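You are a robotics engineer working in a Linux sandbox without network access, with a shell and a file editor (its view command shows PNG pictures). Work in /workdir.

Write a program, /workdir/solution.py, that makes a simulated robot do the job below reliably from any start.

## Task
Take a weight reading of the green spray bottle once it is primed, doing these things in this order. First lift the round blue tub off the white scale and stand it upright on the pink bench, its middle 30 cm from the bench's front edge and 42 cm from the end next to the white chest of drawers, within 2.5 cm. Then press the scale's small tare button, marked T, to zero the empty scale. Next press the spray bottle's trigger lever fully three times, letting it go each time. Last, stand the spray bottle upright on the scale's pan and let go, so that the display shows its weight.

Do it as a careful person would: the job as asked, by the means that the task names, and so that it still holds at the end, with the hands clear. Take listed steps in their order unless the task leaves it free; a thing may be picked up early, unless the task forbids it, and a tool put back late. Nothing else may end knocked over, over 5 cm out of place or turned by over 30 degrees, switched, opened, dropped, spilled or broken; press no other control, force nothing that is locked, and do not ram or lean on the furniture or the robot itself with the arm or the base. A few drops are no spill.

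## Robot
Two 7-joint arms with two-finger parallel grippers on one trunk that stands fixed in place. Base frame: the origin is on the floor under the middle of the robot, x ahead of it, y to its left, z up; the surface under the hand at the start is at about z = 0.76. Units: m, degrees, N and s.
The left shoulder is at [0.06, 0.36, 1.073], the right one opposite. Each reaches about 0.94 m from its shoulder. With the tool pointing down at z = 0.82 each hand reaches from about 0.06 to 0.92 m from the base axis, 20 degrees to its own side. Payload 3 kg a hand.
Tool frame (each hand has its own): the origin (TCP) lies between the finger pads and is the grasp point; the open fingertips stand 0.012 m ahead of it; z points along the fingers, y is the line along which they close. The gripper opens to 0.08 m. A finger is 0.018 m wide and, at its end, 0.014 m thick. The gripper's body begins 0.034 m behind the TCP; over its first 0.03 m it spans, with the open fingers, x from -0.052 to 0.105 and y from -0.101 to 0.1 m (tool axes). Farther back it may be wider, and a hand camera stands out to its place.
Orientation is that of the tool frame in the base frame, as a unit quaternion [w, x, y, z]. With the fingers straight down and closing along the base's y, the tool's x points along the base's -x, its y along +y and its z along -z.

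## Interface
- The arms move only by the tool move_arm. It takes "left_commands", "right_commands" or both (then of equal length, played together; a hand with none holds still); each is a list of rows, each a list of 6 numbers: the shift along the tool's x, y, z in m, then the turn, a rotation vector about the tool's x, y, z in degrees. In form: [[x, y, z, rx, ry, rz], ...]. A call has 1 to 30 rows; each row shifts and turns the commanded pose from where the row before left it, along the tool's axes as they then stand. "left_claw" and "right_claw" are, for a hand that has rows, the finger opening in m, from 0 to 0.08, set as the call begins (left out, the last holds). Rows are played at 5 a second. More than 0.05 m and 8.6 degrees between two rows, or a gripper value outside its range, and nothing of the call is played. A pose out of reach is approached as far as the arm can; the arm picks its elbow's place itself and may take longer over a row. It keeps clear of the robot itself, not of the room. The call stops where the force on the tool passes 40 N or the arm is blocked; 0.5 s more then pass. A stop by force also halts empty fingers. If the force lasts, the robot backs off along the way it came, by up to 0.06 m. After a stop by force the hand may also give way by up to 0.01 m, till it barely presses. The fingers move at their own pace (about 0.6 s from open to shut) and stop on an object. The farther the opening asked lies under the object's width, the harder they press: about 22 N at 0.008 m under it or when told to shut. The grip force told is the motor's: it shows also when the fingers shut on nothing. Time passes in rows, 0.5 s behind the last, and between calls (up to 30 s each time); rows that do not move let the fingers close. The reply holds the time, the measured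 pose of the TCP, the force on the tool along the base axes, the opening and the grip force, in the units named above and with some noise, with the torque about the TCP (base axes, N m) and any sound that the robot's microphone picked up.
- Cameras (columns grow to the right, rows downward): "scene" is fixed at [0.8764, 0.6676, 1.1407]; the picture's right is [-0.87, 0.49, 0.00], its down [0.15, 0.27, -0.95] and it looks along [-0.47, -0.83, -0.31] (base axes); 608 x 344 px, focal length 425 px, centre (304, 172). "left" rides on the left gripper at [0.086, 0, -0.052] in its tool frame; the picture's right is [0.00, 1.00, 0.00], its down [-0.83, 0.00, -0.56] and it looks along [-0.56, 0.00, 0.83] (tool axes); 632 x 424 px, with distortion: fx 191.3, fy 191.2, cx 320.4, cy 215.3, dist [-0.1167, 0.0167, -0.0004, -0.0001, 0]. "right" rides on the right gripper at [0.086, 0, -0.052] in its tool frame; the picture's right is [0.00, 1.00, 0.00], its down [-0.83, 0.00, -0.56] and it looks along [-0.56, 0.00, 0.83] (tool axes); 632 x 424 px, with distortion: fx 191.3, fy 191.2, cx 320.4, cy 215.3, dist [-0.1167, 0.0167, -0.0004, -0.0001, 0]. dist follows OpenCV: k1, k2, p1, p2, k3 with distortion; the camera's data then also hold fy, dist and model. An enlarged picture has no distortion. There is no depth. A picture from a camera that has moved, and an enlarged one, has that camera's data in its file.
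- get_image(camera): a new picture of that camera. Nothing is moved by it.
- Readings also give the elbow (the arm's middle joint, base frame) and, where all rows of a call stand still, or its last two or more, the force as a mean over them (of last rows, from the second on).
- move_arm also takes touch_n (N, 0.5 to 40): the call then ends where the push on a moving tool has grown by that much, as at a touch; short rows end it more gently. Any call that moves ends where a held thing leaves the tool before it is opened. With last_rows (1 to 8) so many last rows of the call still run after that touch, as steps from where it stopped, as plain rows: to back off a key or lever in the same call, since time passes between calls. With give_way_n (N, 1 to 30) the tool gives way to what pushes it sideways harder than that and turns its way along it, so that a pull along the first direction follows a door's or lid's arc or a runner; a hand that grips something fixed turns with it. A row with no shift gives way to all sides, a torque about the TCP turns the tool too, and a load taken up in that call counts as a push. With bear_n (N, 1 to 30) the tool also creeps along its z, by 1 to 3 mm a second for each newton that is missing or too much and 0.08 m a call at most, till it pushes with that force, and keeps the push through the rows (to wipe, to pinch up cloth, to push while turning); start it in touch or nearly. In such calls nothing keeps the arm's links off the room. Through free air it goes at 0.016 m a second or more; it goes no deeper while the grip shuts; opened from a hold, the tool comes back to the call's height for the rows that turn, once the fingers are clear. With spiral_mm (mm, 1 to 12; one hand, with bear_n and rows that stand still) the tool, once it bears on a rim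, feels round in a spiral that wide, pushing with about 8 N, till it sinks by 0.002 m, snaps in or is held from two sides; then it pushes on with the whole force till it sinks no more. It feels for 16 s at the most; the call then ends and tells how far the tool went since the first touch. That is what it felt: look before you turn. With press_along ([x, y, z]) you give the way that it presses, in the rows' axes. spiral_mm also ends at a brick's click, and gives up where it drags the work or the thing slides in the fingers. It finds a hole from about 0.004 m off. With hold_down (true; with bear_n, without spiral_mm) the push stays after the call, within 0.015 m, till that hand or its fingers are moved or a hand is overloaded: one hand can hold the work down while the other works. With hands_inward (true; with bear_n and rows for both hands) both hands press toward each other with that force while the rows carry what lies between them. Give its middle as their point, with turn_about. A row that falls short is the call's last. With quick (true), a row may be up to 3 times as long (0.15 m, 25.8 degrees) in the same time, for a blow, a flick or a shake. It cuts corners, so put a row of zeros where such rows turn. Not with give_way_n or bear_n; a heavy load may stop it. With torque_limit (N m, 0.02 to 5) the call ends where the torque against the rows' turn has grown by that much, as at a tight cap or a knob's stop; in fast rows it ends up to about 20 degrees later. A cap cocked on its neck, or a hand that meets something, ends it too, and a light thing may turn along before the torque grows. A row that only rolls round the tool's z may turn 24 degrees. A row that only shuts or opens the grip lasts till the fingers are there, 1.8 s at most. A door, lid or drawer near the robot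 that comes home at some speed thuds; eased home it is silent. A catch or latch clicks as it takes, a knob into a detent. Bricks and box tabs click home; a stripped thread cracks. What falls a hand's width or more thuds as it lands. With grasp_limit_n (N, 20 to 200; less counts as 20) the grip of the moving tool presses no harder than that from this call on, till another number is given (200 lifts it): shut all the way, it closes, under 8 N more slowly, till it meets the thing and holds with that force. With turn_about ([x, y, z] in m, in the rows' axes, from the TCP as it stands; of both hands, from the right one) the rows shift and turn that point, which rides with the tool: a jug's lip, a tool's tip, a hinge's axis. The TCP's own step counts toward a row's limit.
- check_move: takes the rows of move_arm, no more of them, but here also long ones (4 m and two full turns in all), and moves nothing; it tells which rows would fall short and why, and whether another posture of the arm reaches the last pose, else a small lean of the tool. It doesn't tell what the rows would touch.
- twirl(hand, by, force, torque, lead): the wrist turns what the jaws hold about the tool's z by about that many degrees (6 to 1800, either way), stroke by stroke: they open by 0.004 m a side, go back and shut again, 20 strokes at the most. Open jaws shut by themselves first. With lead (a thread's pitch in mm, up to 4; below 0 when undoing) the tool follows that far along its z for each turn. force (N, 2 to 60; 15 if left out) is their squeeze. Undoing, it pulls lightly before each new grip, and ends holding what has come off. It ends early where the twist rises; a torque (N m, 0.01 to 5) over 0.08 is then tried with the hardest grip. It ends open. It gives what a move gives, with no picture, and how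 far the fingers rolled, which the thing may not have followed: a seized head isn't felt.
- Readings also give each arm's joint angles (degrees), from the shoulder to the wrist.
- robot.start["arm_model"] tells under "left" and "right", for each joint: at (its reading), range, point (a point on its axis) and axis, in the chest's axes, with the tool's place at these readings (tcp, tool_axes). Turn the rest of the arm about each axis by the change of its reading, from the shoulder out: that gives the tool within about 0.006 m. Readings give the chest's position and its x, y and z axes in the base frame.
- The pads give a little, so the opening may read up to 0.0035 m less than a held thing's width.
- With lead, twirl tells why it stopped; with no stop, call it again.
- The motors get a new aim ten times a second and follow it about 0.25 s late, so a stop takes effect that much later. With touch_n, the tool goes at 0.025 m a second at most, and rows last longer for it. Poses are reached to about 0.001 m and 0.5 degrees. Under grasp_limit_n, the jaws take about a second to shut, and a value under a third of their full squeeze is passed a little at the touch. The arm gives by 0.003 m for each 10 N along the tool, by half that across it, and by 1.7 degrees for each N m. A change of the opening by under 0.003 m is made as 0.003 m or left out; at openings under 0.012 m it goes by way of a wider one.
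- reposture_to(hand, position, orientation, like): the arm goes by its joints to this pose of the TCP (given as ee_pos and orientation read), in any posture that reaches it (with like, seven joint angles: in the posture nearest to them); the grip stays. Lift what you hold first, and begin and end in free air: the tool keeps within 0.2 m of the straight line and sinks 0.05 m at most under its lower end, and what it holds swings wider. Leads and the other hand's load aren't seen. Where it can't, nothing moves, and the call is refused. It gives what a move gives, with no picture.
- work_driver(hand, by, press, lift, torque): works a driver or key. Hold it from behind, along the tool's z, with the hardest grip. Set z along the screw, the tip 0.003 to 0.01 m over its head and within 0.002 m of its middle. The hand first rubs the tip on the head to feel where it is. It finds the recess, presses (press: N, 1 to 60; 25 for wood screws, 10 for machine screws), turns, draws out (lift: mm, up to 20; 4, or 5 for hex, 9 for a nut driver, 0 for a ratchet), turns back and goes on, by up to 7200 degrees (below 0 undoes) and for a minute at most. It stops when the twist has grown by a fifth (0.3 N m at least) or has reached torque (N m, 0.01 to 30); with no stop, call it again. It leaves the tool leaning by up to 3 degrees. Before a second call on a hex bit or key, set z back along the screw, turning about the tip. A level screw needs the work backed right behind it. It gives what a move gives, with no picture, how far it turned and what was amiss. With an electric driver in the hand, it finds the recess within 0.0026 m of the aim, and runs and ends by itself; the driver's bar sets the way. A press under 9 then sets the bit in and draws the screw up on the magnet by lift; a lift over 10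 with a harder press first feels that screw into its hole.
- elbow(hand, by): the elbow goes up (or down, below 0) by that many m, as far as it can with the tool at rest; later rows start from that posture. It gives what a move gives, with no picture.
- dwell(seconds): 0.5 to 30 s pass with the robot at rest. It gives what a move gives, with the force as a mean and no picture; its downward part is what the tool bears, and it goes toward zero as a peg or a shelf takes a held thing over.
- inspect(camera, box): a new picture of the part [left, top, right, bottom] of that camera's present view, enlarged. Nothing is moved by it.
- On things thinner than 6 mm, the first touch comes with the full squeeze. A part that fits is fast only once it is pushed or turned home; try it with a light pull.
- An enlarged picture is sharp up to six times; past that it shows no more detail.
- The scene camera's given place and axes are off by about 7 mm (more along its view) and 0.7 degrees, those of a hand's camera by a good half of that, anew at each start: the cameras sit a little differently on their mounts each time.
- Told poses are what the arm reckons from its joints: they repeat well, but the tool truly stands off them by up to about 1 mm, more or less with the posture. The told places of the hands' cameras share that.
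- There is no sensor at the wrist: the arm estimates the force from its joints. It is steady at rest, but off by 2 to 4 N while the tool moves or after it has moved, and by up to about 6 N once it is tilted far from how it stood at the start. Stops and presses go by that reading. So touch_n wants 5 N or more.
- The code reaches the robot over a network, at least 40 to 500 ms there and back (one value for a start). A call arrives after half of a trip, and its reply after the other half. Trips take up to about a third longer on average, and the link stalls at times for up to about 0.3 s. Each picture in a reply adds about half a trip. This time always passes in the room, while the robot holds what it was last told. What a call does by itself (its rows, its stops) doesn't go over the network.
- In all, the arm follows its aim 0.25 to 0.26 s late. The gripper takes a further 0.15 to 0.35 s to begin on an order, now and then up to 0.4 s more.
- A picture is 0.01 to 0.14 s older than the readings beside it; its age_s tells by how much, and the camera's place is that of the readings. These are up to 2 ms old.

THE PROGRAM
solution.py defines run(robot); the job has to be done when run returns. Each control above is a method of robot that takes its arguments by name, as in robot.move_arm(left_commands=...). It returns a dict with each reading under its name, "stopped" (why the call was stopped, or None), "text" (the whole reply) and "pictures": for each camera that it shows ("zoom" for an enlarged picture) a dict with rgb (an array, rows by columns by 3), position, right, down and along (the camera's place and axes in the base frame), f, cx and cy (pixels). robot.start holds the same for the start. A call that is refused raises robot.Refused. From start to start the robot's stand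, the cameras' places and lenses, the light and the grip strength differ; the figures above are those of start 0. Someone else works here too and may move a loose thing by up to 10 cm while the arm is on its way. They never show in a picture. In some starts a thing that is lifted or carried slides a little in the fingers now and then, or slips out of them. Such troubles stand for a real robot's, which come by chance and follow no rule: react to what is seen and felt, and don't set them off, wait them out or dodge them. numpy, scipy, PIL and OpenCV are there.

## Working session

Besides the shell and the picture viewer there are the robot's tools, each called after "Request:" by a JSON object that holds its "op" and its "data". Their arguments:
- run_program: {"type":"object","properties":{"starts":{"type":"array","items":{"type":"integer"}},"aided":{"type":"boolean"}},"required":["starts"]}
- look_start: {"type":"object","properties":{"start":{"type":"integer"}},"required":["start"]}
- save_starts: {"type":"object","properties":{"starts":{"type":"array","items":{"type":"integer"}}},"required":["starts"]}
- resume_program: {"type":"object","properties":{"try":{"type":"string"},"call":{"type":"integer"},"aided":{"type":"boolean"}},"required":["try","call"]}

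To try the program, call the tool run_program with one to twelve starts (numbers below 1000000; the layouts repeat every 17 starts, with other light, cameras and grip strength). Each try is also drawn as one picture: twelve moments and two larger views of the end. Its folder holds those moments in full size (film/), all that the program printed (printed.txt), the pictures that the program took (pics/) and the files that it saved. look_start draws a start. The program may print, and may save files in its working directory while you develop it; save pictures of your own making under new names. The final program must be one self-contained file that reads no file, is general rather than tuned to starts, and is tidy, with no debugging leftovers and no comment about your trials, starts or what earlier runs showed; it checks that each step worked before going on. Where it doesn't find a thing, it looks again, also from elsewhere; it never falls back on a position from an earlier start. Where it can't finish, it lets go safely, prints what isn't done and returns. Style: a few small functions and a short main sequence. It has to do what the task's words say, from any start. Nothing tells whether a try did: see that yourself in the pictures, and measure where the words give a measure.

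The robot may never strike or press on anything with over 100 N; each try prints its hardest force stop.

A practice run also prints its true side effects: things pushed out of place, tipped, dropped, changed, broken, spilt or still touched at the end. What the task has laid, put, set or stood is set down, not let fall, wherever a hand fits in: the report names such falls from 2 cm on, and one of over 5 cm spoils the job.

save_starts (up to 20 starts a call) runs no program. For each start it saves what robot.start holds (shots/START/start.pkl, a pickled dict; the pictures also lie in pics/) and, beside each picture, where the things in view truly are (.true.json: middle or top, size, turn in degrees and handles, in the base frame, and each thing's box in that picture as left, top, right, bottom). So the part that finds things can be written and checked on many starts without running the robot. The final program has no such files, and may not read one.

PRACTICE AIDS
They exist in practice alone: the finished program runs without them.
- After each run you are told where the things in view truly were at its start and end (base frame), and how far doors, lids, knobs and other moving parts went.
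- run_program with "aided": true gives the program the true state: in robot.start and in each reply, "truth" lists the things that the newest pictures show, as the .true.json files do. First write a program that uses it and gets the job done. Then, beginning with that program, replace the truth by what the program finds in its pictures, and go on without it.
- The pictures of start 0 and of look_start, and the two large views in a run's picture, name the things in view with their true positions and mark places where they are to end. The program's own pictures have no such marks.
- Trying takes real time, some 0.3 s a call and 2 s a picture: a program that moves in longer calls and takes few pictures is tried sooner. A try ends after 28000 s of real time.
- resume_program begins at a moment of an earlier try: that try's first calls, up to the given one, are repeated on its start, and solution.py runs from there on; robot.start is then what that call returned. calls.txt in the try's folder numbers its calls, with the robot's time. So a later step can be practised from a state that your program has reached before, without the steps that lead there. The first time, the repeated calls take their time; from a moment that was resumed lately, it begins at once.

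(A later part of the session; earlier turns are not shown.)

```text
truly, parts that move: kitchen scale tare button slides from 0 (shut) to 2 (open) mm: -0 at the start, -0 to 1.5 on the way, -0 at the end; water spray bottle trigger turns from 0 (shut) to 20 (open) degrees: -0 at the start, -0 to 20 on the way, -0 at the end; olive handbag flap turns from 0 (shut) to 150 (open) degrees: -0 at the start, -0 to -0 on the way, -0 at the end; binder clip lever turns from 0 (shut) to 41 (open) degrees: -0 at the start, -0 to -0 on the way, -0 at the end; desk fan vanes turns from 0 (shut) to 180 (open) degrees: -0 at the start, -0 to -0 on the way, -0 at the end; nude eyeshadow palette lid turns from 0 (shut) to 120 (open) degrees: -0 at the start, -0 to -0 on the way, -0 at the end; desk fan speed dial turns from 0 (shut) to 120 (open) degrees: 0 at the start, 0 to 0 on the way, 0 at the end
Done.

start 110: the program ran to its end; ended at 194 s after 132 calls; force stops 0; side effects: none; picture: runs/022_start110/film.png
truly, at the start (base frame, m): hair mask tub middle [0.578, 0.16, 0.799], turned 90.0 degrees; packing bench top [0.7, -0.48, 0.76], turned 90.0 degrees; kitchen scale tare button middle [0.474, 0.105, 0.779], slid to -0.0 (shut 0.0, open 0.002); water spray bottle trigger middle [0.52, -0.039, 0.941], turned to -0.0 degrees (shut 0.0, open 20.0); water spray bottle middle [0.52, -0.008, 0.873], turned 90.0 degrees; kitchen scale pan top [0.578, 0.16, 0.778], turned -90.0 degrees; olive handbag flap middle [0.568, -0.22, 0.888], turned to -0.0 degrees (shut 0.0, open 150.0); olive handbag middle [0.59, -0.22, 0.83], turned -90.0 degrees; desk fan vanes middle [0.829, 0.13, 1.025], turned to -0.0 degrees (shut 0.0, open 180.0); hand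 cream pot lid middle [0.695, -0.35, 0.796], turned -90.0 degrees; hair mask tub lid middle [0.578, 0.16, 0.817], turned 90.0 degrees; hand cream pot middle [0.695, -0.35, 0.779], turned -90.0 degrees; ink pad middle [0.755, -0.14, 0.768], turned -90.0 degrees; nail polish bottle cap middle [0.775, -0.384, 0.797], turned -90.0 degrees; highlighter box middle [0.54, -0.43, 0.764], turned -48.0 degrees; binder clip lever middle [0.624, -0.431, 0.768], turned to -0.0 degrees (shut 0.0, open 41.0)
truly, at the end (base frame, m): hair mask tub middle [0.476, -0.144, 0.781], turned 90.0 degrees; packing bench top [0.7, -0.48, 0.76], turned 90.0 degrees; kitchen scale tare button middle [0.474, 0.105, 0.779], slid to -0.0 (shut 0.0, open 0.002); water spray bottle trigger middle [0.579, 0.123, 0.958], turned to -0.0 degrees (shut 0.0, open 20.0); water spray bottle middle [0.583, 0.154, 0.89], turned 83.0 degrees; kitchen scale pan top [0.578, 0.16, 0.778], turned -90.0 degrees; kitchen scale middle [0.56, 0.16, 0.769], turned -90.0 degrees; nude eyeshadow palette lid middle [0.56, -0.54, 0.771], turned to -0.0 degrees (shut 0.0, open 120.0); nude eyeshadow palette middle [0.56, -0.54, 0.764], turned -98.0 degrees; highlighter box middle [0.54, -0.43, 0.764], turned -48.0 degrees; index card middle [0.515, -0.01, 0.76], turned 180.0 degrees; desk fan vanes middle [0.829, 0.13, 1.025], turned to -0.0 degrees (shut 0.0, open 180.0); olive handbag flap middle [0.568, -0.22, 0.888], turned to -0.0 degrees (shut 0.0, open 150.0); hair mask tub lid middle [0.476, -0.144, 0.799], turned 90.0 degrees; binder clip lever middle [0.624, -0.431, 0.768], turned to -0.0 degrees (shut 0.0, open 41.0); thin bangle middle [0.595, -0.645, 0.762], turned 120.0 degrees
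truly, parts that move: kitchen scale tare button slides from 0 (shut) to 2 (open) mm: -0 at the start, -0 to 1.4 on the way, -0 at the end; water spray bottle trigger turns from 0 (shut) to 20 (open) degrees: -0 at the start, -0 to 20 on the way, -0 at the end; olive handbag flap turns from 0 (shut) to 150 (open) degrees: -0 at the start, -0 to -0 on the way, -0 at the end; desk fan vanes turns from 0 (shut) to 180 (open) degrees: -0 at the start, -0 to -0 on the way, -0 at the end; binder clip lever turns from 0 (shut) to 41 (open) degrees: -0 at the start, -0 to -0 on the way, -0 at the end; nude eyeshadow palette lid turns from 0 (shut) to 120 (open) degrees: -0 at the start, -0 to -0 on the way, -0 at the end; desk fan speed dial turns from 0 (shut) to 120 (open) degrees: 0 at the start, 0 to 0 on the way, 0 at the end
Done.

start 111: the program ran to its end; ended at 188 s after 127 calls; force stops 0; side effects: none; picture: runs/022_start111/film.png
truly, at the start (base frame, m): hair mask tub middle [0.628, 0.21, 0.799], turned 90.0 degrees; packing bench top [0.75, -0.43, 0.76], turned 90.0 degrees; kitchen scale tare button middle [0.524, 0.155, 0.779], slid to -0.0 (shut 0.0, open 0.002); water spray bottle trigger middle [0.57, 0.011, 0.941], turned to -0.0 degrees (shut 0.0, open 20.0); water spray bottle middle [0.57, 0.042, 0.873], turned 90.0 degrees; kitchen scale pan top [0.628, 0.21, 0.778], turned -90.0 degrees; olive handbag flap middle [0.618, -0.17, 0.888], turned to -0.0 degrees (shut 0.0, open 150.0); olive handbag middle [0.64, -0.17, 0.83], turned -90.0 degrees; hair mask tub lid middle [0.628, 0.21, 0.817], turned 90.0 degrees; hand cream pot lid middle [0.745, -0.3, 0.796], turned -90.0 degrees; kitchen scale middle [0.61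, 0.21, 0.769], turned -90.0 degrees; highlighter box middle [0.59, -0.38, 0.764], turned -48.0 degrees; nail polish bottle cap middle [0.825, -0.334, 0.797], turned -90.0 degrees; binder clip lever middle [0.674, -0.381, 0.768], turned to -0.0 degrees (shut 0.0, open 41.0); ink pad middle [0.805, -0.09, 0.768], turned -90.0 degrees; nail polish bottle cap middle [0.819, -0.382, 0.797], turned -90.0 degrees
truly, at the end (base frame, m): hair mask tub middle [0.53, -0.101, 0.781], turned 90.0 degrees; packing bench top [0.75, -0.43, 0.76], turned 90.0 degrees; kitchen scale tare button middle [0.524, 0.155, 0.779], slid to -0.0 (shut 0.0, open 0.002); water spray bottle trigger middle [0.628, 0.166, 0.958], turned to -0.0 degrees (shut 0.0, open 20.0); water spray bottle middle [0.629, 0.197, 0.89], turned 87.0 degrees; kitchen scale pan top [0.628, 0.21, 0.778], turned -90.0 degrees; nude eyeshadow palette lid middle [0.61, -0.49, 0.771], turned to -0.0 degrees (shut 0.0, open 120.0); nude eyeshadow palette middle [0.61, -0.49, 0.764], turned -98.0 degrees; makeup brush middle [0.52, -0.74, 0.776], turned 94.0 degrees; highlighter box middle [0.59, -0.38, 0.764], turned -48.0 degrees; olive handbag flap middle [0.618, -0.17, 0.888], turned to -0.0 degrees (shut 0.0, open 150.0); makeup brush middle [0.585, -0.74, 0.776], turned 87.0 degrees; hair mask tub lid middle [0.53, -0.101, 0.799], turned 90.0 degrees; thin bangle middle [0.645, -0.595, 0.762], turned 120.0 degrees; index card middle [0.565, 0.038, 0.76], turned -180.0 degrees; kitchen scale middle [0.61, 0.21, 0.769], turned -90.0 degrees
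truly, parts that move: kitchen scale tare button slides from 0 (shut) to 2 (open) mm: -0 at the start, -0 to 1.5 on the way, -0 at the end; water spray bottle trigger turns from 0 (shut) to 20 (open) degrees: -0 at the start, -0 to 20 on the way, -0 at the end; olive handbag flap turns from 0 (shut) to 150 (open) degrees: -0 at the start, -0 to -0 on the way, -0 at the end; binder clip lever turns from 0 (shut) to 41 (open) degrees: -0 at the start, -0 to -0 on the way, -0 at the end; nude eyeshadow palette lid turns from 0 (shut) to 120 (open) degrees: -0 at the start, -0 to -0 on the way, -0 at the end; desk fan vanes turns from 0 (shut) to 180 (open) degrees: -0 at the start, -0 to -0 on the way, -0 at the end; desk fan speed dial turns from 0 (shut) to 120 (open) degrees: 0 at the start, 0 to 0 on the way, 0 at the end
Done.
```

```bash
cd /workdir && python3 my/summ.py 022 | grep -v "^ *$"
```

```text
== runs/022_start100
   PRINT move_tub: the tub slid in the fingers
   PRINT move_tub: the tub slid in the fingers
== runs/022_start101
== runs/022_start102
   prime 74 move t 98.2 [0.5701, 0.0367, 0.9241] claw 0.0605 w 0.0621 5.8 F [2.4, 1.4, 1.1] stopped in row 1 (left hand): the held thing left the tool; the commanded pose is now the measured one
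   none[12:spr]
== runs/022_start103
   none[12:spr]
== runs/022_start104
   none[58:spr,106:spr]
== runs/022_start105
   none[12:spr]
== runs/022_start106
   none[12:spr]
== runs/022_start107
   PRINT prime: it found no way there; nothing moved
== runs/022_start108
   PRINT move_tub: the tub slid in the fingers
   PRINT move_tub: the tub slid in the fingers
   prime 120 move t 185.5 [0.5693, 0.0363, 0.9245] claw 0.0605 w 0.0621 7.3 F [1.9, 2.7, -1.2] stopped in row 1 (left hand): the held thing left the tool; the commanded pose is now the measured one
   none[12:spr]
== runs/022_start109
   none[12:spr]
== runs/022_start110
   none[122:sca]
== runs/022_start111
   none[12:spr]
```

```bash
cd /workdir && for d in runs/022*; do echo -n "$(sed -n '/STEP tare/,/STEP prime/p' $d/log.txt | grep -c click)+$(sed -n '/STEP prime/,$p' $d/log.txt | grep -c click)/$(grep heard $d/log.txt | grep -vc click) "; done; echo; sed -n '/STEP prime/,/STEP weigh/p' runs/022_start107/log.txt | grep -B4 -A8 "PRINT" | sed -E 's/claw None //; s/ F \[[^]]*\]//; s/err.*//' | cut -c1-120; echo; for d in runs/02[012]*; do grep -B1 " repo " $d/log.txt | grep -o "q \[.*\]" | tr '\n' ' ' | sed 's/q //g; s/, /,/g'; echo; done | sort -u | awk 'NF' | head -40
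```

```text
1+3/0 1+3/0 1+3/0 1+3/0 1+3/0 1+3/0 1+3/0 1+3/0 1+3/0 1+3/0 1+3/0 1+3/0 
96 move t 109.9 [0.5161, -0.0161, 0.9236] claw 0.08 w 0.08 0.1 q [54, 20, -2, 135, -128, 68, -19] 
97 move t 112.7 [0.4072, -0.0073, 0.9334] w 0.08 0.1 q [60, 12, 4, 148, -117, 76, -19] 
98 move t 114.6 [0.4081, -0.0086, 1.1807] w 0.08 0.1 q [60, -22, 2, 146, -105, 59, -54] 
99 move t 115.6 [0.4397, 0.0495, 1.1793] w 0.08 0.1 q [55, -28, -4, 151, -113, 53, -52] 
PRINT prime: it found no way there; nothing moved
100 move t 119.6 [0.4408, 0.0999, 1.1703] w 0.08 0.1 q [58, -19, -21, 123, -7, 75, -34] 
   101 search spray bottle [  0.5189  -0.0024   0.76   266.125 ] 
102 move t 121.3 [0.4388, 0.0509, 1.1801] w 0.08 0.0 q [60, -14, -18, 117, -4, 76, -32] 
103 move t 122.0 [0.4402, 0.0502, 1.1798] w 0.08 0.1 q [60, -14, -18, 117, -4, 76, -33] 
104 repo t 125.2 [0.4397, 0.0502, 1.1797] w 0.08 0.0 q [56, -27, -2, 150, -108, 58, -53] 
   105 track spray bottle [  0.5164  -0.0034   0.76   265.    ] 
106 move t 127.8 [0.4055, -0.0084, 0.9335] w 0.08 0.0 q [62, 12, 3, 148, -117, 76, -18] 
   107 track spray bottle [  0.5149  -0.0029   0.76   263.5   ] 

[17,-14,20,117,5,76,-40] [57,-26,-3,150,-108,59,-54] [55,-28,-3,151,-111,55,-53] [44,-13,-4,117,-1,76,-35] 
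[26,-13,12,117,2,76,-38] [57,-27,-3,150,-108,58,-54] [54,-28,-3,151,-113,52,-52] [43,-13,-3,117,-1,76,-35] 
[27,-13,11,117,3,76,-38] [56,-27,-3,150,-108,58,-54] [56,-26,-2,150,-108,58,-53] [45,-13,-5,117,-1,76,-35] 
[28,-13,10,117,2,76,-38] [56,-26,-2,150,-108,58,-53] [55,-27,-2,150,-109,58,-53] [42,-13,-3,117,-1,76,-35] 
[28,-13,10,117,2,76,-38] [56,-27,-3,150,-108,58,-53] [55,-28,-3,151,-112,54,-52] [42,-13,-3,117,-1,76,-35] 
[29,-13,9,117,2,76,-38] [56,-27,-2,150,-108,58,-53] [55,-27,-2,150,-110,56,-53] [43,-13,-4,117,-1,76,-35] 
[30,-13,8,117,2,76,-37] [56,-26,-2,150,-108,58,-53] [53,-29,-4,152,-118,48,-50] [43,-13,-3,117,-1,76,-35] 
[30,-13,8,117,2,76,-37] [56,-27,-3,150,-108,58,-54] [56,-26,-2,150,-108,58,-53] [43,-13,-3,117,-1,76,-35] 
[30,-13,8,117,2,76,-38] [56,-27,-3,150,-108,58,-54] [56,-26,-2,150,-108,58,-53] [43,-13,-3,117,-1,76,-35] 
[30,-13,9,117,2,76,-37] [56,-26,-2,150,-108,58,-54] [55,-27,-3,150,-111,55,-53] [42,-13,-3,117,-1,76,-35] 
[31,-13,7,116,2,76,-37] [57,-27,-3,150,-108,58,-53] [55,-26,-2,150,-109,57,-53] [43,-13,-3,117,-1,76,-35] 
[31,-13,8,117,1,76,-37] [57,-27,-3,150,-108,58,-54] [55,-28,-3,151,-111,55,-52] [43,-13,-4,117,-1,76,-35] 
[32,-13,7,117,1,76,-37] [56,-26,-2,150,-108,58,-53] [55,-28,-4,151,-113,53,-52] [45,-13,-5,117,-1,76,-35] 
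[33,-13,5,117,1,76,-37] [56,-26,-2,150,-108,58,-53] [56,-26,-2,150,-107,59,-54] [44,-13,-4,117,-1,76,-35] 
[37,-13,2,117,1,76,-36] [55,-26,-2,150,-108,58,-53] [54,-29,-4,151,-116,51,-51] [43,-13,-4,117,-1,76,-35] 
[37,-13,2,117,1,76,-36] [56,-27,-3,150,-108,58,-54] [55,-29,-4,151,-114,52,-52] [43,-13,-4,117,-1,76,-35] 
[38,-13,1,116,0,76,-36] [56,-27,-2,150,-108,58,-53] [56,-27,-3,150,-110,56,-53] [44,-13,-4,117,-1,76,-35] 
[41,-13,-1,117,0,76,-36] [56,-26,-2,150,-108,58,-53] [54,-28,-3,151,-112,53,-52] [44,-13,-4,117,-1,76,-35] 
[41,-13,-1,117,0,76,-36] [57,-26,-3,150,-108,58,-53] [56,-28,-4,151,-112,54,-52] [44,-13,-4,117,-1,76,-35] 
[44,-13,-5,117,-1,76,-35] [56,-27,-2,150,-108,58,-54] [60,-14,-18,117,-4,76,-33] [56,-27,-2,150,-108,58,-53] [55,-29,-4,151,-115,51,-52] [44,-13,-4,117,-1,76,-35] 
[48,-13,-8,117,-2,76,-34] [46,-27,7,150,-107,54,-52] [44,-29,5,151,-114,47,-49] [44,-13,-4,117,-1,76,-35] 
[49,-13,-9,117,-2,76,-34] [48,-27,4,150,-107,55,-53] [47,-28,4,150,-110,52,-51] [42,-13,-3,117,0,76,-35] 
[50,-13,-10,117,-2,76,-34] [49,-26,4,150,-107,55,-53] [48,-27,4,150,-110,52,-51] [43,-13,-3,117,-1,76,-35] 
[52,-13,-11,117,-2,76,-34] [50,-27,2,150,-107,56,-53] [50,-27,3,150,-109,54,-52] [44,-13,-4,117,-1,76,-35] 
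```

```bash
cd /workdir && cat -n my/sol.py
```

```text
     1	"""Clear and tare the scale, prime the spray bottle and weigh it, all with the left hand and its camera.
     2	
     3	A pose is (x, y, z of the foot, yaw in degrees) in the base frame. Things are found by fitting the
     4	outlines of coloured shapes to the picture.
     5	"""
     6	import itertools
     7	from collections import namedtuple
     8	from types import SimpleNamespace
     9	
    10	import cv2
    11	import numpy as np
    12	from scipy.spatial.transform import Rotation
    13	
    14	BENCH_Z = 0.76
    15	PAN_Z = BENCH_Z + 0.018
    16	TRAVEL_Z = BENCH_Z + 0.29
    17	CLEARANCE = 0.014
    18	OPEN = 0.08
    19	UP = np.array([0.0, 0.0, 1.0])
    20	
    21	
    22	class Trouble(Exception):
    23	    """A step did not go as it should."""
    24	
    25	
    26	def need(condition, complaint):
    27	    if not condition:
    28	        raise Trouble(complaint)
    29	
    30	
    31	# Geometry
    32	
    33	def attitude(yaw, lean, roll=0):
    34	    """Tool axes: fingers down, leaned forward by lean, all turned about the vertical by yaw."""
    35	    return Rotation.from_euler("ZYZ", [yaw, 180 - lean, roll], degrees=True).as_matrix()
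    36	
    37	
    38	def placed(points, pose):
    39	    c, s = np.cos(np.radians(pose[3])), np.sin(np.radians(pose[3]))
    40	    return np.asarray(points) @ [[c, s, 0], [-s, c, 0], [0, 0, 1]] + pose[:3]
    41	
    42	
    43	def apart(a, b):
    44	    return np.hypot(a[0] - b[0], a[1] - b[1])
    45	
    46	
    47	def wrapped(angle, period=360):
    48	    return (angle + period / 2) % period - period / 2
    49	
    50	
    51	def box(x, y, z):
    52	    return np.array(list(itertools.product(x, y, z)), float)
    53	
    54	
    55	def rings(*levels):
    56	    """Points of level ellipses, each given as (height, radius along x, radius along y)."""
    57	    turn = np.linspace(0, 2 * np.pi, 24, endpoint=False)
    58	    return np.array([[rx * np.cos(a), ry * np.sin(a), z] for z, rx, ry in levels for a in turn])
    59	
    60	
    61	# The things. Each has a spot of some colour to look for, the yaws to try, the first steps of a fit,
    62	# the points that have to be in sight, and its convex parts in the order in which they are painted.
    63	
    64	Thing = namedtuple("Thing", "name colour spot yaws steps marks parts")
    65	COLOURS = ["any", "blue", "green", "orange", "white", "dark", "pink", "not pink"]
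    66	AROUND = range(0, 360, 20)
    67	FLAT = (0.008, 0.008, 0, 6)
    68	BUTTON = np.array([-0.104, -0.055, 0.021])
    69	HOUSING = box((-0.128, 0.092), (-0.085, 0.085), (0.004, 0.018))
    70	
    71	CORNER = Thing("bench's corner", "pink", (0, 0, 0), [-10, 0, 10], FLAT, box((-0.03, 0.1), (0.03, -0.3), [0]), [
    72	    ("pink", box((0, 0.12), (0, -0.6), [0])),
    73	    ("pink", box((0.12, 0.3), (0, -0.03), [0])),
    74	    ("not pink", box((-0.03, 0), (0, -0.6), [0])),
    75	    ("not pink", box((0, 0.3), (0, 0.03), [0]))])
    76	SCALE = Thing("scale", "dark", BUTTON, AROUND, FLAT, box((-0.128, 0.03), (-0.07, 0.07), [0.018]), [
    77	    ("pink", box((-0.148, 0.112), (-0.105, 0.105), [0])),
    78	    ("white", HOUSING),
    79	    ("any", rings((0.018, 0.05, 0.05))),
    80	    ("dark", rings((0, 0.0085, 0.0085)) + BUTTON)])
    81	KEY = Thing("tare button", "dark", (0, 0, 0), [0], (0.004, 0.004, 0, 0), np.zeros((1, 3)), [
    82	    ("white", rings((0, 0.015, 0.015))),
    83	    ("dark", rings((0, 0.0095, 0.0095)))])
    84	TUB = Thing("tub", "blue", (0, 0, 0.03), [0], (0.008, 0.008, 0, 0), box((-0.025, 0.025), (-0.025, 0.025), [0.03]), [
    85	    ("blue", rings((0.001, 0.035, 0.035), (0.033, 0.036, 0.036), (0.044, 0.0355, 0.0355)))])
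    86	BOTTLE = Thing("spray bottle", "green", (0, 0, 0.09), AROUND, FLAT, np.array([[0, 0, 0.08], [0, 0, 0.17], [0.05, 0, 0.215]]), [
    87	    ("green", rings((0.062, 0.041, 0.026), (0.09, 0.038, 0.024), (0.135, 0.0135, 0.0135))),
    88	    ("green", rings((0.135, 0.0135, 0.0135), (0.163, 0.0135, 0.0135))),
    89	    ("orange", rings((0.165, 0.0168, 0.0168), (0.183, 0.0168, 0.0168))),
    90	    ("orange", box((0.038, 0.044), (-0.007, 0.007), (0.16, 0.185))),
    91	    ("orange", box((0.045, 0.057), (-0.008, 0.008), (0.209, 0.223))),
    92	    ("any", np.vstack([box((-0.022, 0.044), (-0.012, 0.012), (0.2, 0.223)), box([-0.04], (-0.012, 0.012), (0.19, 0.2))]))])
    93	
    94	FINGER = np.vstack([box((-0.01, 0.01), (0, 0.016), (-0.012, 0.013)), box((-0.013, 0.013), (0.015, 0.038), [-0.035])])
    95	PALM = box((-0.03, 0.022), (-0.11, 0.11), (-0.06, -0.032))
    96	PADS_SEEN_AT = np.array([0, 0.0416, 0.0931])
    97	PADS_APART = 0.0904
    98	PAD_AREA = 0.00033
    99	
   100	
   101	# Seeing
   102	
   103	def ramp(value, middle, width):
   104	    return np.clip((value - middle) / width, -1, 1)
   105	
   106	
   107	def colour_scores(rgb):
   108	    """For each of COLOURS, how well each pixel has it, from -1 to 1. Vivid things may hide plain ones."""
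   109	    r, g, b = cv2.GaussianBlur(rgb / np.percentile(rgb[..., 1], 90), (0, 0), 0.7).transpose(2, 0, 1) + 0.02
   110	    rosy = ramp((r + b) / g - 2, 0.02, 0.025)
   111	    light = np.minimum(ramp(g, 0.4, 0.1), ramp(-np.maximum(abs(r - g), abs(b - g)) / g, -0.15, 0.04))
   112	    blue = ramp(1 - r / b, 0.13, 0.08)
   113	    green = ramp(1 - np.maximum(r, b) / g, 0.14, 0.1)
   114	    orange = ramp(np.minimum(1 - g / r, 1 - b / g), 0.22, 0.1)
   115	    plain = np.max([blue, green, orange], axis=0) < 0
   116	    white, pink = np.minimum(-rosy, light), np.minimum(rosy, light)
   117	    dark = ramp(-g / cv2.dilate(g, np.ones((61, 61))), -0.75, 0.15)
   118	    return np.array([0 * r, blue, green, orange, white * plain, dark * plain, pink * plain, -pink])
   119	
   120	
   121	def patches(mask, size):
   122	    """The pixels (column, row) of the largest patches of a mask that are at least size thick."""
   123	    count, labels = cv2.connectedComponents(cv2.morphologyEx(np.uint8(mask), cv2.MORPH_OPEN, np.ones((size, size))))
   124	    largest = 1 + np.argsort(-np.bincount(labels.ravel())[1:])[:60]
   125	    return [np.argwhere(labels == i)[:, ::-1] for i in largest]
   126	
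   127	
   128	class View:
   129	    """A picture from the hand's camera, undistorted, white-balanced on the gripper and with the hand masked."""
   130	
   131	    def __init__(self, picture, mount, tcp, axes, opening):
   132	        self.lens = np.array([[picture["f"], 0, picture["cx"] - 0.5], [0, picture["fy"], picture["cy"] - 0.5], [0, 0, 1]])
   133	        camera = np.array([picture["right"], picture["down"], picture["along"]])
   134	        self.place, self.projection = picture["position"] + mount @ camera, self.lens @ camera
   135	        rgb = picture["rgb"].astype(np.float32)
   136	        self.rgb = cv2.undistort(rgb / np.median(rgb[400:, 150:480], axis=(0, 1)), self.lens, np.array(picture["dist"], float))
   137	        hand = np.zeros(rgb.shape[:2], np.uint8)
   138	        finger = FINGER + [0, opening / 2, 0]
   139	        for part in (PALM, finger, finger * [1, -1, 1]):
   140	            self.paint(hand, tcp + part @ axes.T, 1)
   141	        self.free = hand == 0
   142	        self.scores = colour_scores(self.rgb) * self.free
   143	
   144	    def pixels(self, points):
   145	        q = (points - self.place) @ self.projection.T
   146	        return q[:, :2] / np.maximum(q[:, 2:], 0.005)
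   147	
   148	    def paint(self, image, points, value):
   149	        cv2.fillConvexPoly(image, cv2.convexHull(np.int32(16 * self.pixels(points))), value, shift=4)
   150	
   151	    def compare(self, thing, pose):
   152	        """The colour that each visible pixel of the thing should have at this pose, and its score."""
   153	        image = np.zeros(self.free.shape, np.uint8)
   154	        for colour, points in thing.parts:
   155	            self.paint(image, placed(points, pose), COLOURS.index(colour))
   156	        inside = np.flatnonzero((image > 0) & self.free)
   157	        colours = image.ravel()[inside]
   158	        return colours, self.scores.reshape(len(COLOURS), -1)[colours, inside]
   159	
   160	    def match(self, thing, pose):
   161	        return self.compare(thing, pose)[1].sum()
   162	
   163	    def fit(self, thing, pose, steps):
   164	        """The best matching pose near the given one; a step of zero keeps its coordinate fixed."""
   165	        moves = [np.array(move) for move in itertools.product(*[(0, s, -s) if s else [0] for s in steps])]
   166	        for size in 0.5 ** np.arange(5):
   167	            for _ in range(15):
   168	                move = max(moves, key=lambda m: self.match(thing, pose + size * m))
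   169	                pose = pose + size * move
   170	                if not move.any():
   171	                    break
   172	        return pose
   173	
   174	    def shows(self, thing, pose):
   175	        """Whether the thing is in plain sight at this pose, with every one of its colours."""
   176	        marks = np.int32(self.pixels(placed(thing.marks, pose)))[:, ::-1]
   177	        if not ((marks >= 0) & (marks < self.free.shape)).all() or not self.free[tuple(marks.T)].all():
   178	            return False
   179	        colours, scores = self.compare(thing, pose)
   180	        each = [scores[colours == COLOURS.index(colour)] for colour, _ in thing.parts if colour != "any"]
   181	        return all(len(part) > 15 and part.mean() > 0.2 for part in each) and scores.mean() > 0.68
   182	
   183	    def guesses(self, thing, pixels):
   184	        """Poses on the bench, steeply below the camera, at which the thing could make this patch of its colour."""
   185	        rays = np.column_stack([pixels, np.ones(len(pixels))]) @ np.linalg.inv(self.projection).T
   186	        spots = self.place + rays * (BENCH_Z + thing.spot[2] - self.place[2]) / np.minimum(rays[:, 2:], -0.01)
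   187	        x, y, _ = spots[np.argmax(spots[:, 1] - spots[:, 0])] if thing is CORNER else np.median(spots, axis=0)
   188	        poses = [np.array([*placed(np.negative(thing.spot), (x, y, 0, yaw))[:2], BENCH_Z, yaw]) for yaw in thing.yaws]
   189	        return [pose for pose in poses if apart(pose, self.place) < 0.9 * (self.place[2] - BENCH_Z)]
   190	
   191	    def search(self, thing):
   192	        """The thing's pose, or None if this view does not show it."""
   193	        coloured = self.scores[COLOURS.index(thing.colour)] > 0
   194	        guesses = [pose for pixels in patches(coloured, 2) for pose in self.guesses(thing, pixels)]
   195	        guesses.sort(key=lambda pose: -self.match(thing, pose))
   196	        poses = [self.fit(thing, guess, thing.steps) for guess in guesses[:8]]
   197	        return max((p for p in poses if self.shows(thing, p)), key=lambda p: self.match(thing, p), default=None)
   198	
   199	    def track(self, thing, expected, steps):
   200	        """The thing's pose if it is close to the expected one, or else None."""
   201	        pose = self.fit(thing, expected, steps)
   202	        scores = self.compare(thing, pose)[1]
   203	        close = apart(pose, expected) < 0.03 and abs(pose[3] - expected[3]) < 15
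   204	        return pose if close and len(scores) > 100 and scores.mean() > 0.25 else None
   205	
   206	
   207	def mount_error(views):
   208	    """How far the camera sits from its told place, from where the open black pads show; None if unclear."""
   209	    dark = np.median([view.rgb.mean(axis=2) for view in views], axis=0) < 0.5
   210	    near_hand = cv2.dilate(np.uint8(~views[0].free), np.ones((41, 41))) > 0
   211	    pads = patches(dark & near_hand, 5)[:2]
   212	    if len(pads) < 2:
   213	        return None
   214	    a, b = (np.linalg.solve(views[0].lens, [*pad.mean(axis=0), 1]) for pad in pads)
   215	    depth = PADS_APART / abs(b[0] - a[0])
   216	    error = PADS_SEEN_AT - (a + b) / 2 * depth
   217	    whole = all(0.8 < len(pad) * (depth / views[0].lens[0, 0]) ** 2 / PAD_AREA < 1.25 for pad in pads)
   218	    return error if whole and np.linalg.norm(error) < 0.025 else None
   219	
   220	
   221	# Moving
   222	
   223	LOOKOUTS = [((0.44, 0.10, BENCH_Z + 0.41), attitude(-75, 0)), ((0.45, 0.12, BENCH_Z + 0.36), attitude(0, -20)),
   224	            ((0.47, 0.15, BENCH_Z + 0.34), attitude(0, 10)), ((0.45, -0.12, BENCH_Z + 0.36), attitude(0, 0))]
   225	TURNING_PLACE = (0.44, 0.05, BENCH_Z + 0.42)
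   226	FINGERS_DOWN = (attitude(-75, 0), [35, -10, 0, 125, 0, 65, -40])
   227	FINGERS_AHEAD = (attitude(0, 85, 180), [45, 10, 3, 135, -120, 65, -25])
   228	
   229	
   230	class Arm:
   231	    """The left arm with its camera. seen holds the pose at which each thing was last seen."""
   232	
   233	    def __init__(self, robot):
   234	        self.robot, self.reading = robot, robot.start
   235	        self.mount, self.claw, self.seen = np.zeros(3), OPEN, {}
   236	
   237	    def pose(self, hand="left"):
   238	        w, x, y, z = self.reading[hand + "_orientation"]
   239	        return np.array(self.reading[hand + "_ee_pos"]), Rotation.from_quat([x, y, z, w]).as_matrix()
   240	
   241	    def width(self):
   242	        return self.reading["left_grip_width"]
   243	
   244	    def clicked(self):
   245	        return "heard: click" in self.reading["text"]
   246	
   247	    def move(self, place, axes=None, step=0.04, hand="left", **options):
   248	        """Move in a straight line, by at most step a row. Returns why the move was stopped, or None."""
   249	        start, start_axes = self.pose(hand)
   250	        turn = np.zeros(3) if axes is None else Rotation.from_matrix(start_axes.T @ axes).as_rotvec(degrees=True)
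   251	        count = int(max(np.linalg.norm(place - start) / step, np.linalg.norm(turn) / 8)) + 1
   252	        shifts = Rotation.from_rotvec(np.outer(-np.arange(count), turn / count), degrees=True).apply((place - start) @ start_axes)
   253	        rows = (np.column_stack([shifts, np.tile(turn, (count, 1))]) / count).tolist()
   254	        self.claw = options.get("left_claw", self.claw)
   255	        for first in range(0, count, 30):
   256	            self.reading = self.robot.move_arm(**{hand + "_commands": rows[first:first + 30]}, **options)
   257	            if self.reading["stopped"]:
   258	                break
   259	        return self.reading["stopped"]
   260	
   261	    def go(self, place, axes=None, **options):
   262	        stopped = self.move(place, axes, **options)
   263	        need(not stopped, stopped)
   264	        need(np.linalg.norm(self.pose()[0] - place) < 0.006, "the hand fell short")
   265	
   266	    def fingers(self, opening):
   267	        self.claw = opening
   268	        self.reading = self.robot.move_arm(left_commands=[[0] * 6], left_claw=opening)
   269	
   270	    def grip(self, width):
   271	        self.fingers(0.0)
   272	        need(abs(self.width() - width) < 0.005, "the grip missed")
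   273	
   274	    def reposture(self, axes, joints):
   275	        self.go(TURNING_PLACE)
   276	        x, y, z, w = Rotation.from_matrix(axes).as_quat().tolist()
   277	        self.reading = self.robot.reposture_to(hand="left", position=list(TURNING_PLACE), orientation=[w, x, y, z], like=joints)
   278	        need(np.abs(self.pose()[1] - axes).max() < 0.1, "the arm did not turn")
   279	
   280	    def set_down(self):
   281	        """Lower what is held until it bears on something, and let go."""
   282	        need(self.move(self.pose()[0] - 0.06 * UP, step=0.002, touch_n=7), "there is nothing to set it on")
   283	        self.fingers(OPEN)
   284	
   285	    def withdraw(self):
   286	        """Set down what is held, back out along the fingers and end open, with the fingers down, above everything."""
   287	        if self.claw == 0 and self.width() > 0.012:
   288	            self.set_down()
   289	        place, axes = self.pose()
   290	        ahead = axes[:, 2]
   291	        if ahead[2] < -0.5:
   292	            self.move(place - ahead * max(0, (TRAVEL_Z - place[2]) / -ahead[2]), step=0.02)
   293	            self.fingers(OPEN)
   294	            return
   295	        self.fingers(OPEN)
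   296	        if place[2] < TRAVEL_Z:
   297	            bottle_ahead = (self.seen[BOTTLE.name][:2] - place[:2]) @ ahead[:2]
   298	            self.move(place - ahead * max(0, 0.11 - bottle_ahead), step=0.01)
   299	            self.move(np.array([*self.pose()[0][:2], TURNING_PLACE[2]]))
   300	        self.reposture(*FINGERS_DOWN)
   301	
   302	    def look(self):
   303	        return View(self.robot.get_image(camera="left")["pictures"]["left"], self.mount, *self.pose(), self.width())
   304	
   305	    def views(self):
   306	        """The view from each lookout in turn, first from the one where the hand may already be."""
   307	        for place, axes in sorted(LOOKOUTS, key=lambda lookout: apart(self.pose()[0], lookout[0]) > 0.005):
   308	            self.go(place, axes)
   309	            yield self.look()
   310	
   311	    def find(self, thing):
   312	        for view in self.views():
   313	            pose = view.search(thing)
   314	            if pose is not None:
   315	                if thing.name in (TUB.name, BOTTLE.name) and on_scale(pose, self.seen[SCALE.name]):
   316	                    pose = view.fit(thing, np.array([*pose[:2], PAN_Z, pose[3]]), thing.steps)
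   317	                self.seen[thing.name] = pose
   318	                return pose
   319	        raise Trouble(f"the {thing.name} is nowhere to be seen")
   320	
   321	    def track(self, thing, expected, rise=0):
   322	        """Look for the thing close to where it is expected; with a rise, its height may differ too."""
   323	        pose = self.look().track(thing, expected, np.add(thing.steps, (0, 0, rise, 0)))
   324	        need(pose is not None, f"the {thing.name} is not where it was")
   325	        self.seen[thing.name] = pose
   326	        return pose
   327	
   328	    def approach(self, thing, pose, grasp, gaps, rise=0):
   329	        """Go in along the fingers to grasp(pose), stopping at each gap to look and line up again."""
   330	        gaps = list(gaps)
   331	        for _ in range(len(gaps) + 8):
   332	            place, axes = grasp(pose)
   333	            careful = {"step": 0.005, "touch_n": 8} if gaps[0] < 0.05 else {"step": 0.03}
   334	            self.go(place - gaps[0] * axes[:, 2], axes, **careful)
   335	            pose = self.track(thing, pose, rise)
   336	            if np.linalg.norm(grasp(pose)[0] - place) < 0.002 + 0.03 * gaps[0]:
   337	                gaps.pop(0)
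   338	            if not gaps:
   339	                return pose
   340	        raise Trouble(f"the {thing.name} does not keep still")
   341	
   342	    def carry(self, thing, pose, stops):
   343	        """Take the gripped thing's foot through the stops, checking at each that it has not slid, and set it down."""
   344	        hold = self.pose()[0] - pose[:3]
   345	        for stop in stops:
   346	            self.go(stop + hold, step=0.015)
   347	            need(apart(self.track(thing, np.array([*stop, pose[3]])), stop) < 0.008, f"the {thing.name} slid in the fingers")
   348	        self.set_down()
   349	
   350	
   351	# The job
   352	
   353	def on_scale(pose, scale):
   354	    outline = cv2.convexHull(np.float32(placed(HOUSING, scale)[:, :2]))
   355	    return cv2.pointPolygonTest(outline, (pose[0], pose[1]), False) > 0
   356	
   357	
   358	def tub_grasp(tub):
   359	    return np.array([tub[0], tub[1], max(tub[2], BENCH_Z) + 0.023]), attitude(0, 15)
   360	
   361	
   362	def head_grasp(bottle):
   363	    return bottle[:3] + 0.202 * UP, attitude(wrapped(bottle[3] + 45, 180) - 45, 0)
   364	
   365	
   366	def trigger_grasp(bottle, pressed=0):
   367	    """From the side, one pad behind the collar and one on the lever, which is pressed from 0 to 1."""
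   368	    yaw = wrapped(bottle[3] + 90, 180)
   369	    nozzle_side = np.sign(wrapped(yaw - bottle[3]))
   370	    return placed([0.0146 - 0.0065 * pressed, 0, 0.164], bottle), attitude(yaw, 85, 180 + 2 * nozzle_side * pressed)
   371	
   372	
   373	def survey(arm, job):
   374	    """Park the right hand, calibrate the camera, and find the scale, the bottle and the tub's place."""
   375	    need(not arm.move((0.42, -0.52, BENCH_Z + 0.36), hand="right"), "the right hand is blocked")
   376	    arm.mount = np.zeros(3)
   377	    views, error = [arm.look()], None
   378	    for view in arm.views():
   379	        views.append(view)
   380	        error = mount_error(views) if len(views) > 2 else None
   381	        if error is not None:
   382	            break
   383	    need(error is not None, "the finger pads do not show clearly")
   384	    arm.mount = error
   385	    job.goal = placed([0.30, -0.42, 0], arm.find(CORNER))
   386	    arm.find(SCALE)
   387	    arm.find(BOTTLE)
   388	
   389	
   390	def tub_route(arm, tub, goal):
   391	    """Low stops for the tub's foot: out in front of the scale and the bottle, along the bench and in to the goal."""
   392	    low, high = BENCH_Z + CLEARANCE, max(tub[2], BENCH_Z) + CLEARANCE
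   393	    if apart(tub, goal) < 0.05:
   394	        return [(*tub[:2], low), (*goal[:2], low)]
   395	    front = min(placed(HOUSING, arm.seen[SCALE.name])[:, 0].min(), arm.seen[BOTTLE.name][0] - 0.04)
   396	    lane = min(front - 0.075, tub[0])
   397	    along = [(lane, y, low) for y in np.linspace(tub[1], goal[1], 4)]
   398	    return [(*tub[:2], high), (lane, tub[1], high), *along, (*goal[:2], low)]
   399	
   400	
   401	def move_tub(arm, job):
   402	    tub = arm.approach(TUB, arm.find(TUB), tub_grasp, (0.27, 0.06), rise=0.008)
   403	    if apart(tub, job.goal) > 0.012:
   404	        tub = arm.approach(TUB, tub, tub_grasp, [0])
   405	        arm.grip(0.072)
   406	        arm.carry(TUB, tub, tub_route(arm, tub, job.goal))
   407	        tub = arm.approach(TUB, np.array([*job.goal, 0]), tub_grasp, [0.06])
   408	    need(apart(tub, job.goal) < 0.012, "the tub stands off its place")
   409	
   410	
   411	def tare(arm, job):
   412	    """Press the button with shut fingers, the hand's narrow side toward the bottle."""
   413	    scale, bottle = arm.find(SCALE), arm.find(BOTTLE)
   414	    button = placed(BUTTON, scale)
   415	    axes = attitude(np.clip(np.degrees(np.arctan2(bottle[1] - button[1], bottle[0] - button[0])), -100, 45), 12)
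   416	    fingertip = axes @ [0.004, 0, 0.011]
   417	    arm.fingers(0.0)
   418	    button = arm.approach(KEY, np.array([*button, 0]), lambda key: (key[:3] - fingertip, axes), (0.27, 0.06))[:3]
   419	    arm.go(button - fingertip + 0.01 * UP, step=0.02)
   420	    arm.move(button - fingertip - 0.006 * UP, step=0.001, touch_n=8)
   421	    need(arm.clicked(), "the tare button did not click")
   422	
   423	
   424	def press_trigger(arm, bottle):
   425	    """Squeeze the lever to its stop and let it spring back. Returns whether it went all the way."""
   426	    clicked = False
   427	    for pressed, opening in ((0, 0.064), (0.1, 0.0605), (1, 0.046)):
   428	        arm.move(*trigger_grasp(bottle, pressed), left_claw=opening)
   429	        clicked |= arm.clicked()
   430	    if arm.reading["left_grasp_force"] < 15:
   431	        arm.fingers(0.042)
   432	        clicked |= arm.clicked()
   433	    at_stop = 0.044 < arm.width() < 0.055
   434	    arm.fingers(OPEN)
   435	    return clicked and at_stop
   436	
   437	
   438	def prime(arm, job):
   439	    """Press the trigger three times. The bottle creeps a little at each press, and the hand follows it."""
   440	    bottle = arm.find(BOTTLE)
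   441	    arm.go(TURNING_PLACE, FINGERS_DOWN[0])
   442	    arm.reposture(*FINGERS_AHEAD)
   443	    bottle = arm.approach(BOTTLE, arm.track(BOTTLE, bottle), trigger_grasp, (0.11, 0.05, 0))
   444	    while job.presses < 3:
   445	        pressed = press_trigger(arm, bottle)
   446	        job.presses += pressed
   447	        bottle = arm.approach(BOTTLE, arm.track(BOTTLE, bottle), trigger_grasp, [0])
   448	        need(pressed, "the trigger did not go to its stop")
   449	
   450	
   451	def weigh(arm, job):
   452	    scale, bottle = arm.find(SCALE), arm.find(BOTTLE)
   453	    if apart(bottle, scale) > 0.025:
   454	        bottle = arm.approach(BOTTLE, bottle, head_grasp, (0.1, 0.04, 0))
   455	        arm.grip(0.024)
   456	        arm.carry(BOTTLE, bottle, [(*pose[:2], PAN_Z + CLEARANCE) for pose in (bottle, scale)])
   457	        arm.withdraw()
   458	        scale, bottle = arm.find(SCALE), arm.find(BOTTLE)
   459	    need(apart(bottle, scale) < 0.025, "the bottle does not stand on the pan")
   460	
   461	
   462	def recheck_tub(arm, job):
   463	    if apart(arm.find(TUB), job.goal) > 0.02:
   464	        move_tub(arm, job)
   465	
   466	
   467	def attempt(arm, job, step, tries=6):
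   468	    """Do a step, beginning anew after any trouble. The hand is withdrawn either way."""
   469	    for _ in range(tries):
   470	        try:
   471	            try:
   472	                step(arm, job)
   473	            finally:
   474	                arm.withdraw()
   475	            return True
   476	        except (Trouble, arm.robot.Refused) as trouble:
   477	            print(f"{step.__name__}: {trouble}")
   478	    return False
   479	
   480	
   481	def run(robot):
   482	    arm, job = Arm(robot), SimpleNamespace(goal=None, presses=0)
   483	    steps = [survey, move_tub, tare, prime, weigh, recheck_tub]
   484	    while steps and attempt(arm, job, steps[0]):
   485	        steps.pop(0)
   486	    print("Not done: " + ", ".join(step.__name__ for step in steps) if steps else "Done.")
```

```bash
cd /workdir && cat my/dev.py && ls && ls my && cat my/summ.py
```

```text
# ---- development logging ----
import json as _json, builtins as _b
_log = open("log.txt", "w")
def _say(*a): _b.print(*a, file=_log, flush=True)
def print(*a): _say("PRINT", *a); _b.print(*a)
np.set_printoptions(precision=4, suppress=True, linewidth=200)
_T = {}; _state = {"n": 0}
class _Robot:
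    def __init__(s, r): s.r = r; s.start = r.start; s.Refused = r.Refused; s.t = 0; s.note(r.start)
    def note(s, out):
        for t in out.get("truth") or []:
            n = t["name"]
            if n not in ("hair mask tub", "water spray bottle", "kitchen scale", "olive handbag"): continue
            if n in _T and (np.linalg.norm(np.subtract(t["centre"], _T[n]["centre"])) > 0.003 or t["tilt"] != _T[n]["tilt"]):
                _say("    TRUE", n, _T[n]["centre"], "->", t["centre"], "yaw", t["yaw"], "tilt", t["tilt"])
            _T[n] = t
    def get_image(s, **k):
        out = s.r.get_image(**k); s.note(out); _state["n"] += 1; return out
    def __getattr__(s, name):
        def call(**k):
            out = getattr(s.r, name)(**k); _state["n"] += 1; s.t = out["t"]
            _say(_state["n"], name[:4], "t", out["t"], out["left_ee_pos"], "claw", k.get("left_claw"), "w", out["left_grip_width"], out["left_grasp_force"], "F", out["left_contact_force"], "q", [round(q) for q in out["left_joint angles"]], out["stopped"] or "", *[l for l in out["text"].splitlines() if l.startswith("heard")])
            return out
        return call
def _true(thing):
    try:
        if thing is BOTTLE:
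            b = _T["water spray bottle"]; a = np.radians(b["yaw"]); c = np.array(b["centre"]) + 0.0083 * np.array([np.cos(a), np.sin(a), 0])
            return np.array([c[0], c[1], b["foot_top_z"][0], b["yaw"] - 180])
        if thing is TUB: b = _T["hair mask tub"]; return np.array([*b["centre"][:2], b["foot_top_z"][0], 0])
        b = _T["kitchen scale"]; p = np.array([*b["centre"][:2], 0.76, b["yaw"] + 90]); p[:3] = placed([0.018, 0, 0], p)
        if thing is KEY: return np.array([*placed(BUTTON, p), 0])
        return p if thing is SCALE else p + [-0.398, 0.11, 0, 0]
    except KeyError: return np.full(4, np.nan)
def _wrap(name):
    f = getattr(View, name)
    def g(self, thing, *a):
        p = f(self, thing, *a); T = _true(thing)
        if p is None: _say("  ", _state["n"], name, thing.name, "NONE", "true", T)
        else:
            e = (p - T) * [1000, 1000, 1000, 1]; e[3] = wrapped(e[3])
            _say("  ", _state["n"], name, thing.name, p, "err", e.round(1), "q %.2f" % self.compare(thing, p)[1].mean())
        return p
    setattr(View, name, g)
_wrap("search"); _wrap("track")
_init = View.__init__
def _vinit(self, picture, mount, tcp, axes, opening):
    _init(self, picture, mount, tcp, axes, opening)
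    _views.write(_json.dumps({"n": _state["n"], "position": picture["position"].tolist(), "mount": mount.tolist(), "tcp": tcp.tolist(), "axes": axes.tolist(), "opening": opening, "things": _T}) + "\n"); _views.flush()
_views = open("views.txt", "w"); View.__init__ = _vinit
_attempt = attempt
def attempt(arm, job, step, **k):
    _say("STEP", step.__name__); return _attempt(arm, job, step, **k)
_run = run
def run(robot): _run(_Robot(robot))
m.png
my
pics
runs
shots
solution.py
start0
data.py
dev.py
ds.py
e1.py
e2.py
e3.py
e4.py
e4head.py
e5.py
e6.py
e6head.py
e7.py
e8.py
e9.py
e9b.py
e9head.py
kin.py
lib.py
m.png
m2.png
mont.py
ortho.py
ov.py
padcal.py
s0.png
s1.png
s2.png
s3.png
s4.png
s5.png
sheet.py
sol.py
sol_v1.py
summ.py
t1.py
t2.py
t3.py
tab.py
vis.py
vis0.py
vt.py
vt2.py
vt3.py
vt4.py
import sys,re,glob,ast
import numpy as np
for d in sorted(sum([glob.glob('runs/'+a+'*') for a in sys.argv[1:]],[])):
    try: L=open(d+'/log.txt').read().splitlines()
    except Exception as e: print(d,e); continue
    print('==',d)
    step='';errs={}
    for l in L:
        if l.startswith('STEP'): step=l[5:]
        elif l.startswith('PRINT'):
            if 'Done.' not in l: print('  ',l[:200])
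        elif 'NONE' in l: errs.setdefault('none',[]).append(l.split()[0]+':'+l.split()[2][:3]+('T' if 'track' in l else ''))
        elif 'TRUE' in l:
            m=re.match(r'\s*TRUE (.*?) (\[.*?\]) -> (\[.*?\]) yaw (\S+) tilt (\S+)',l)
            n=m[1];a=np.array(eval(m[2]));b=np.array(eval(m[3]));dist=np.linalg.norm(a-b)
            exp=(step=='move_tub' and 'tub' in n) or (step=='weigh' and 'bottle' in n and dist>.1) or (step=='prime' and 'bottle' in n and dist<.02)
            if not exp or float(m[5])>4: print('  ',step,l.strip())
        elif ' err ' in l:
            m=re.match(r'\s*(\d+) (\w+) (.*?) \[.*err \[(.*?)\] q (\S+)',l)
            e=np.abs(np.array([float(x) for x in m[4].split()]))
            k=m[2][0]+m[3].split()[-1][:3]
            errs[k]=np.fmax(errs.get(k,e*0),e)
        else:
            m=re.search(r' F (\[.*?\])',l)
            if m:
                f=np.linalg.norm(eval(m[1]))
                if f>9 or ('stopped' in l and 'as much as' not in l) or 'thud' in l: print('  ',step,re.sub(r' q \[.*?\]','',l)[:190])
    print('  ',' '.join(f"{k}{np.round(v).astype(int).tolist() if k!='none' else v}".replace(' ','').replace("'",'') for k,v in errs.items() if k=='none' or not np.isnan(v).any()))
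```

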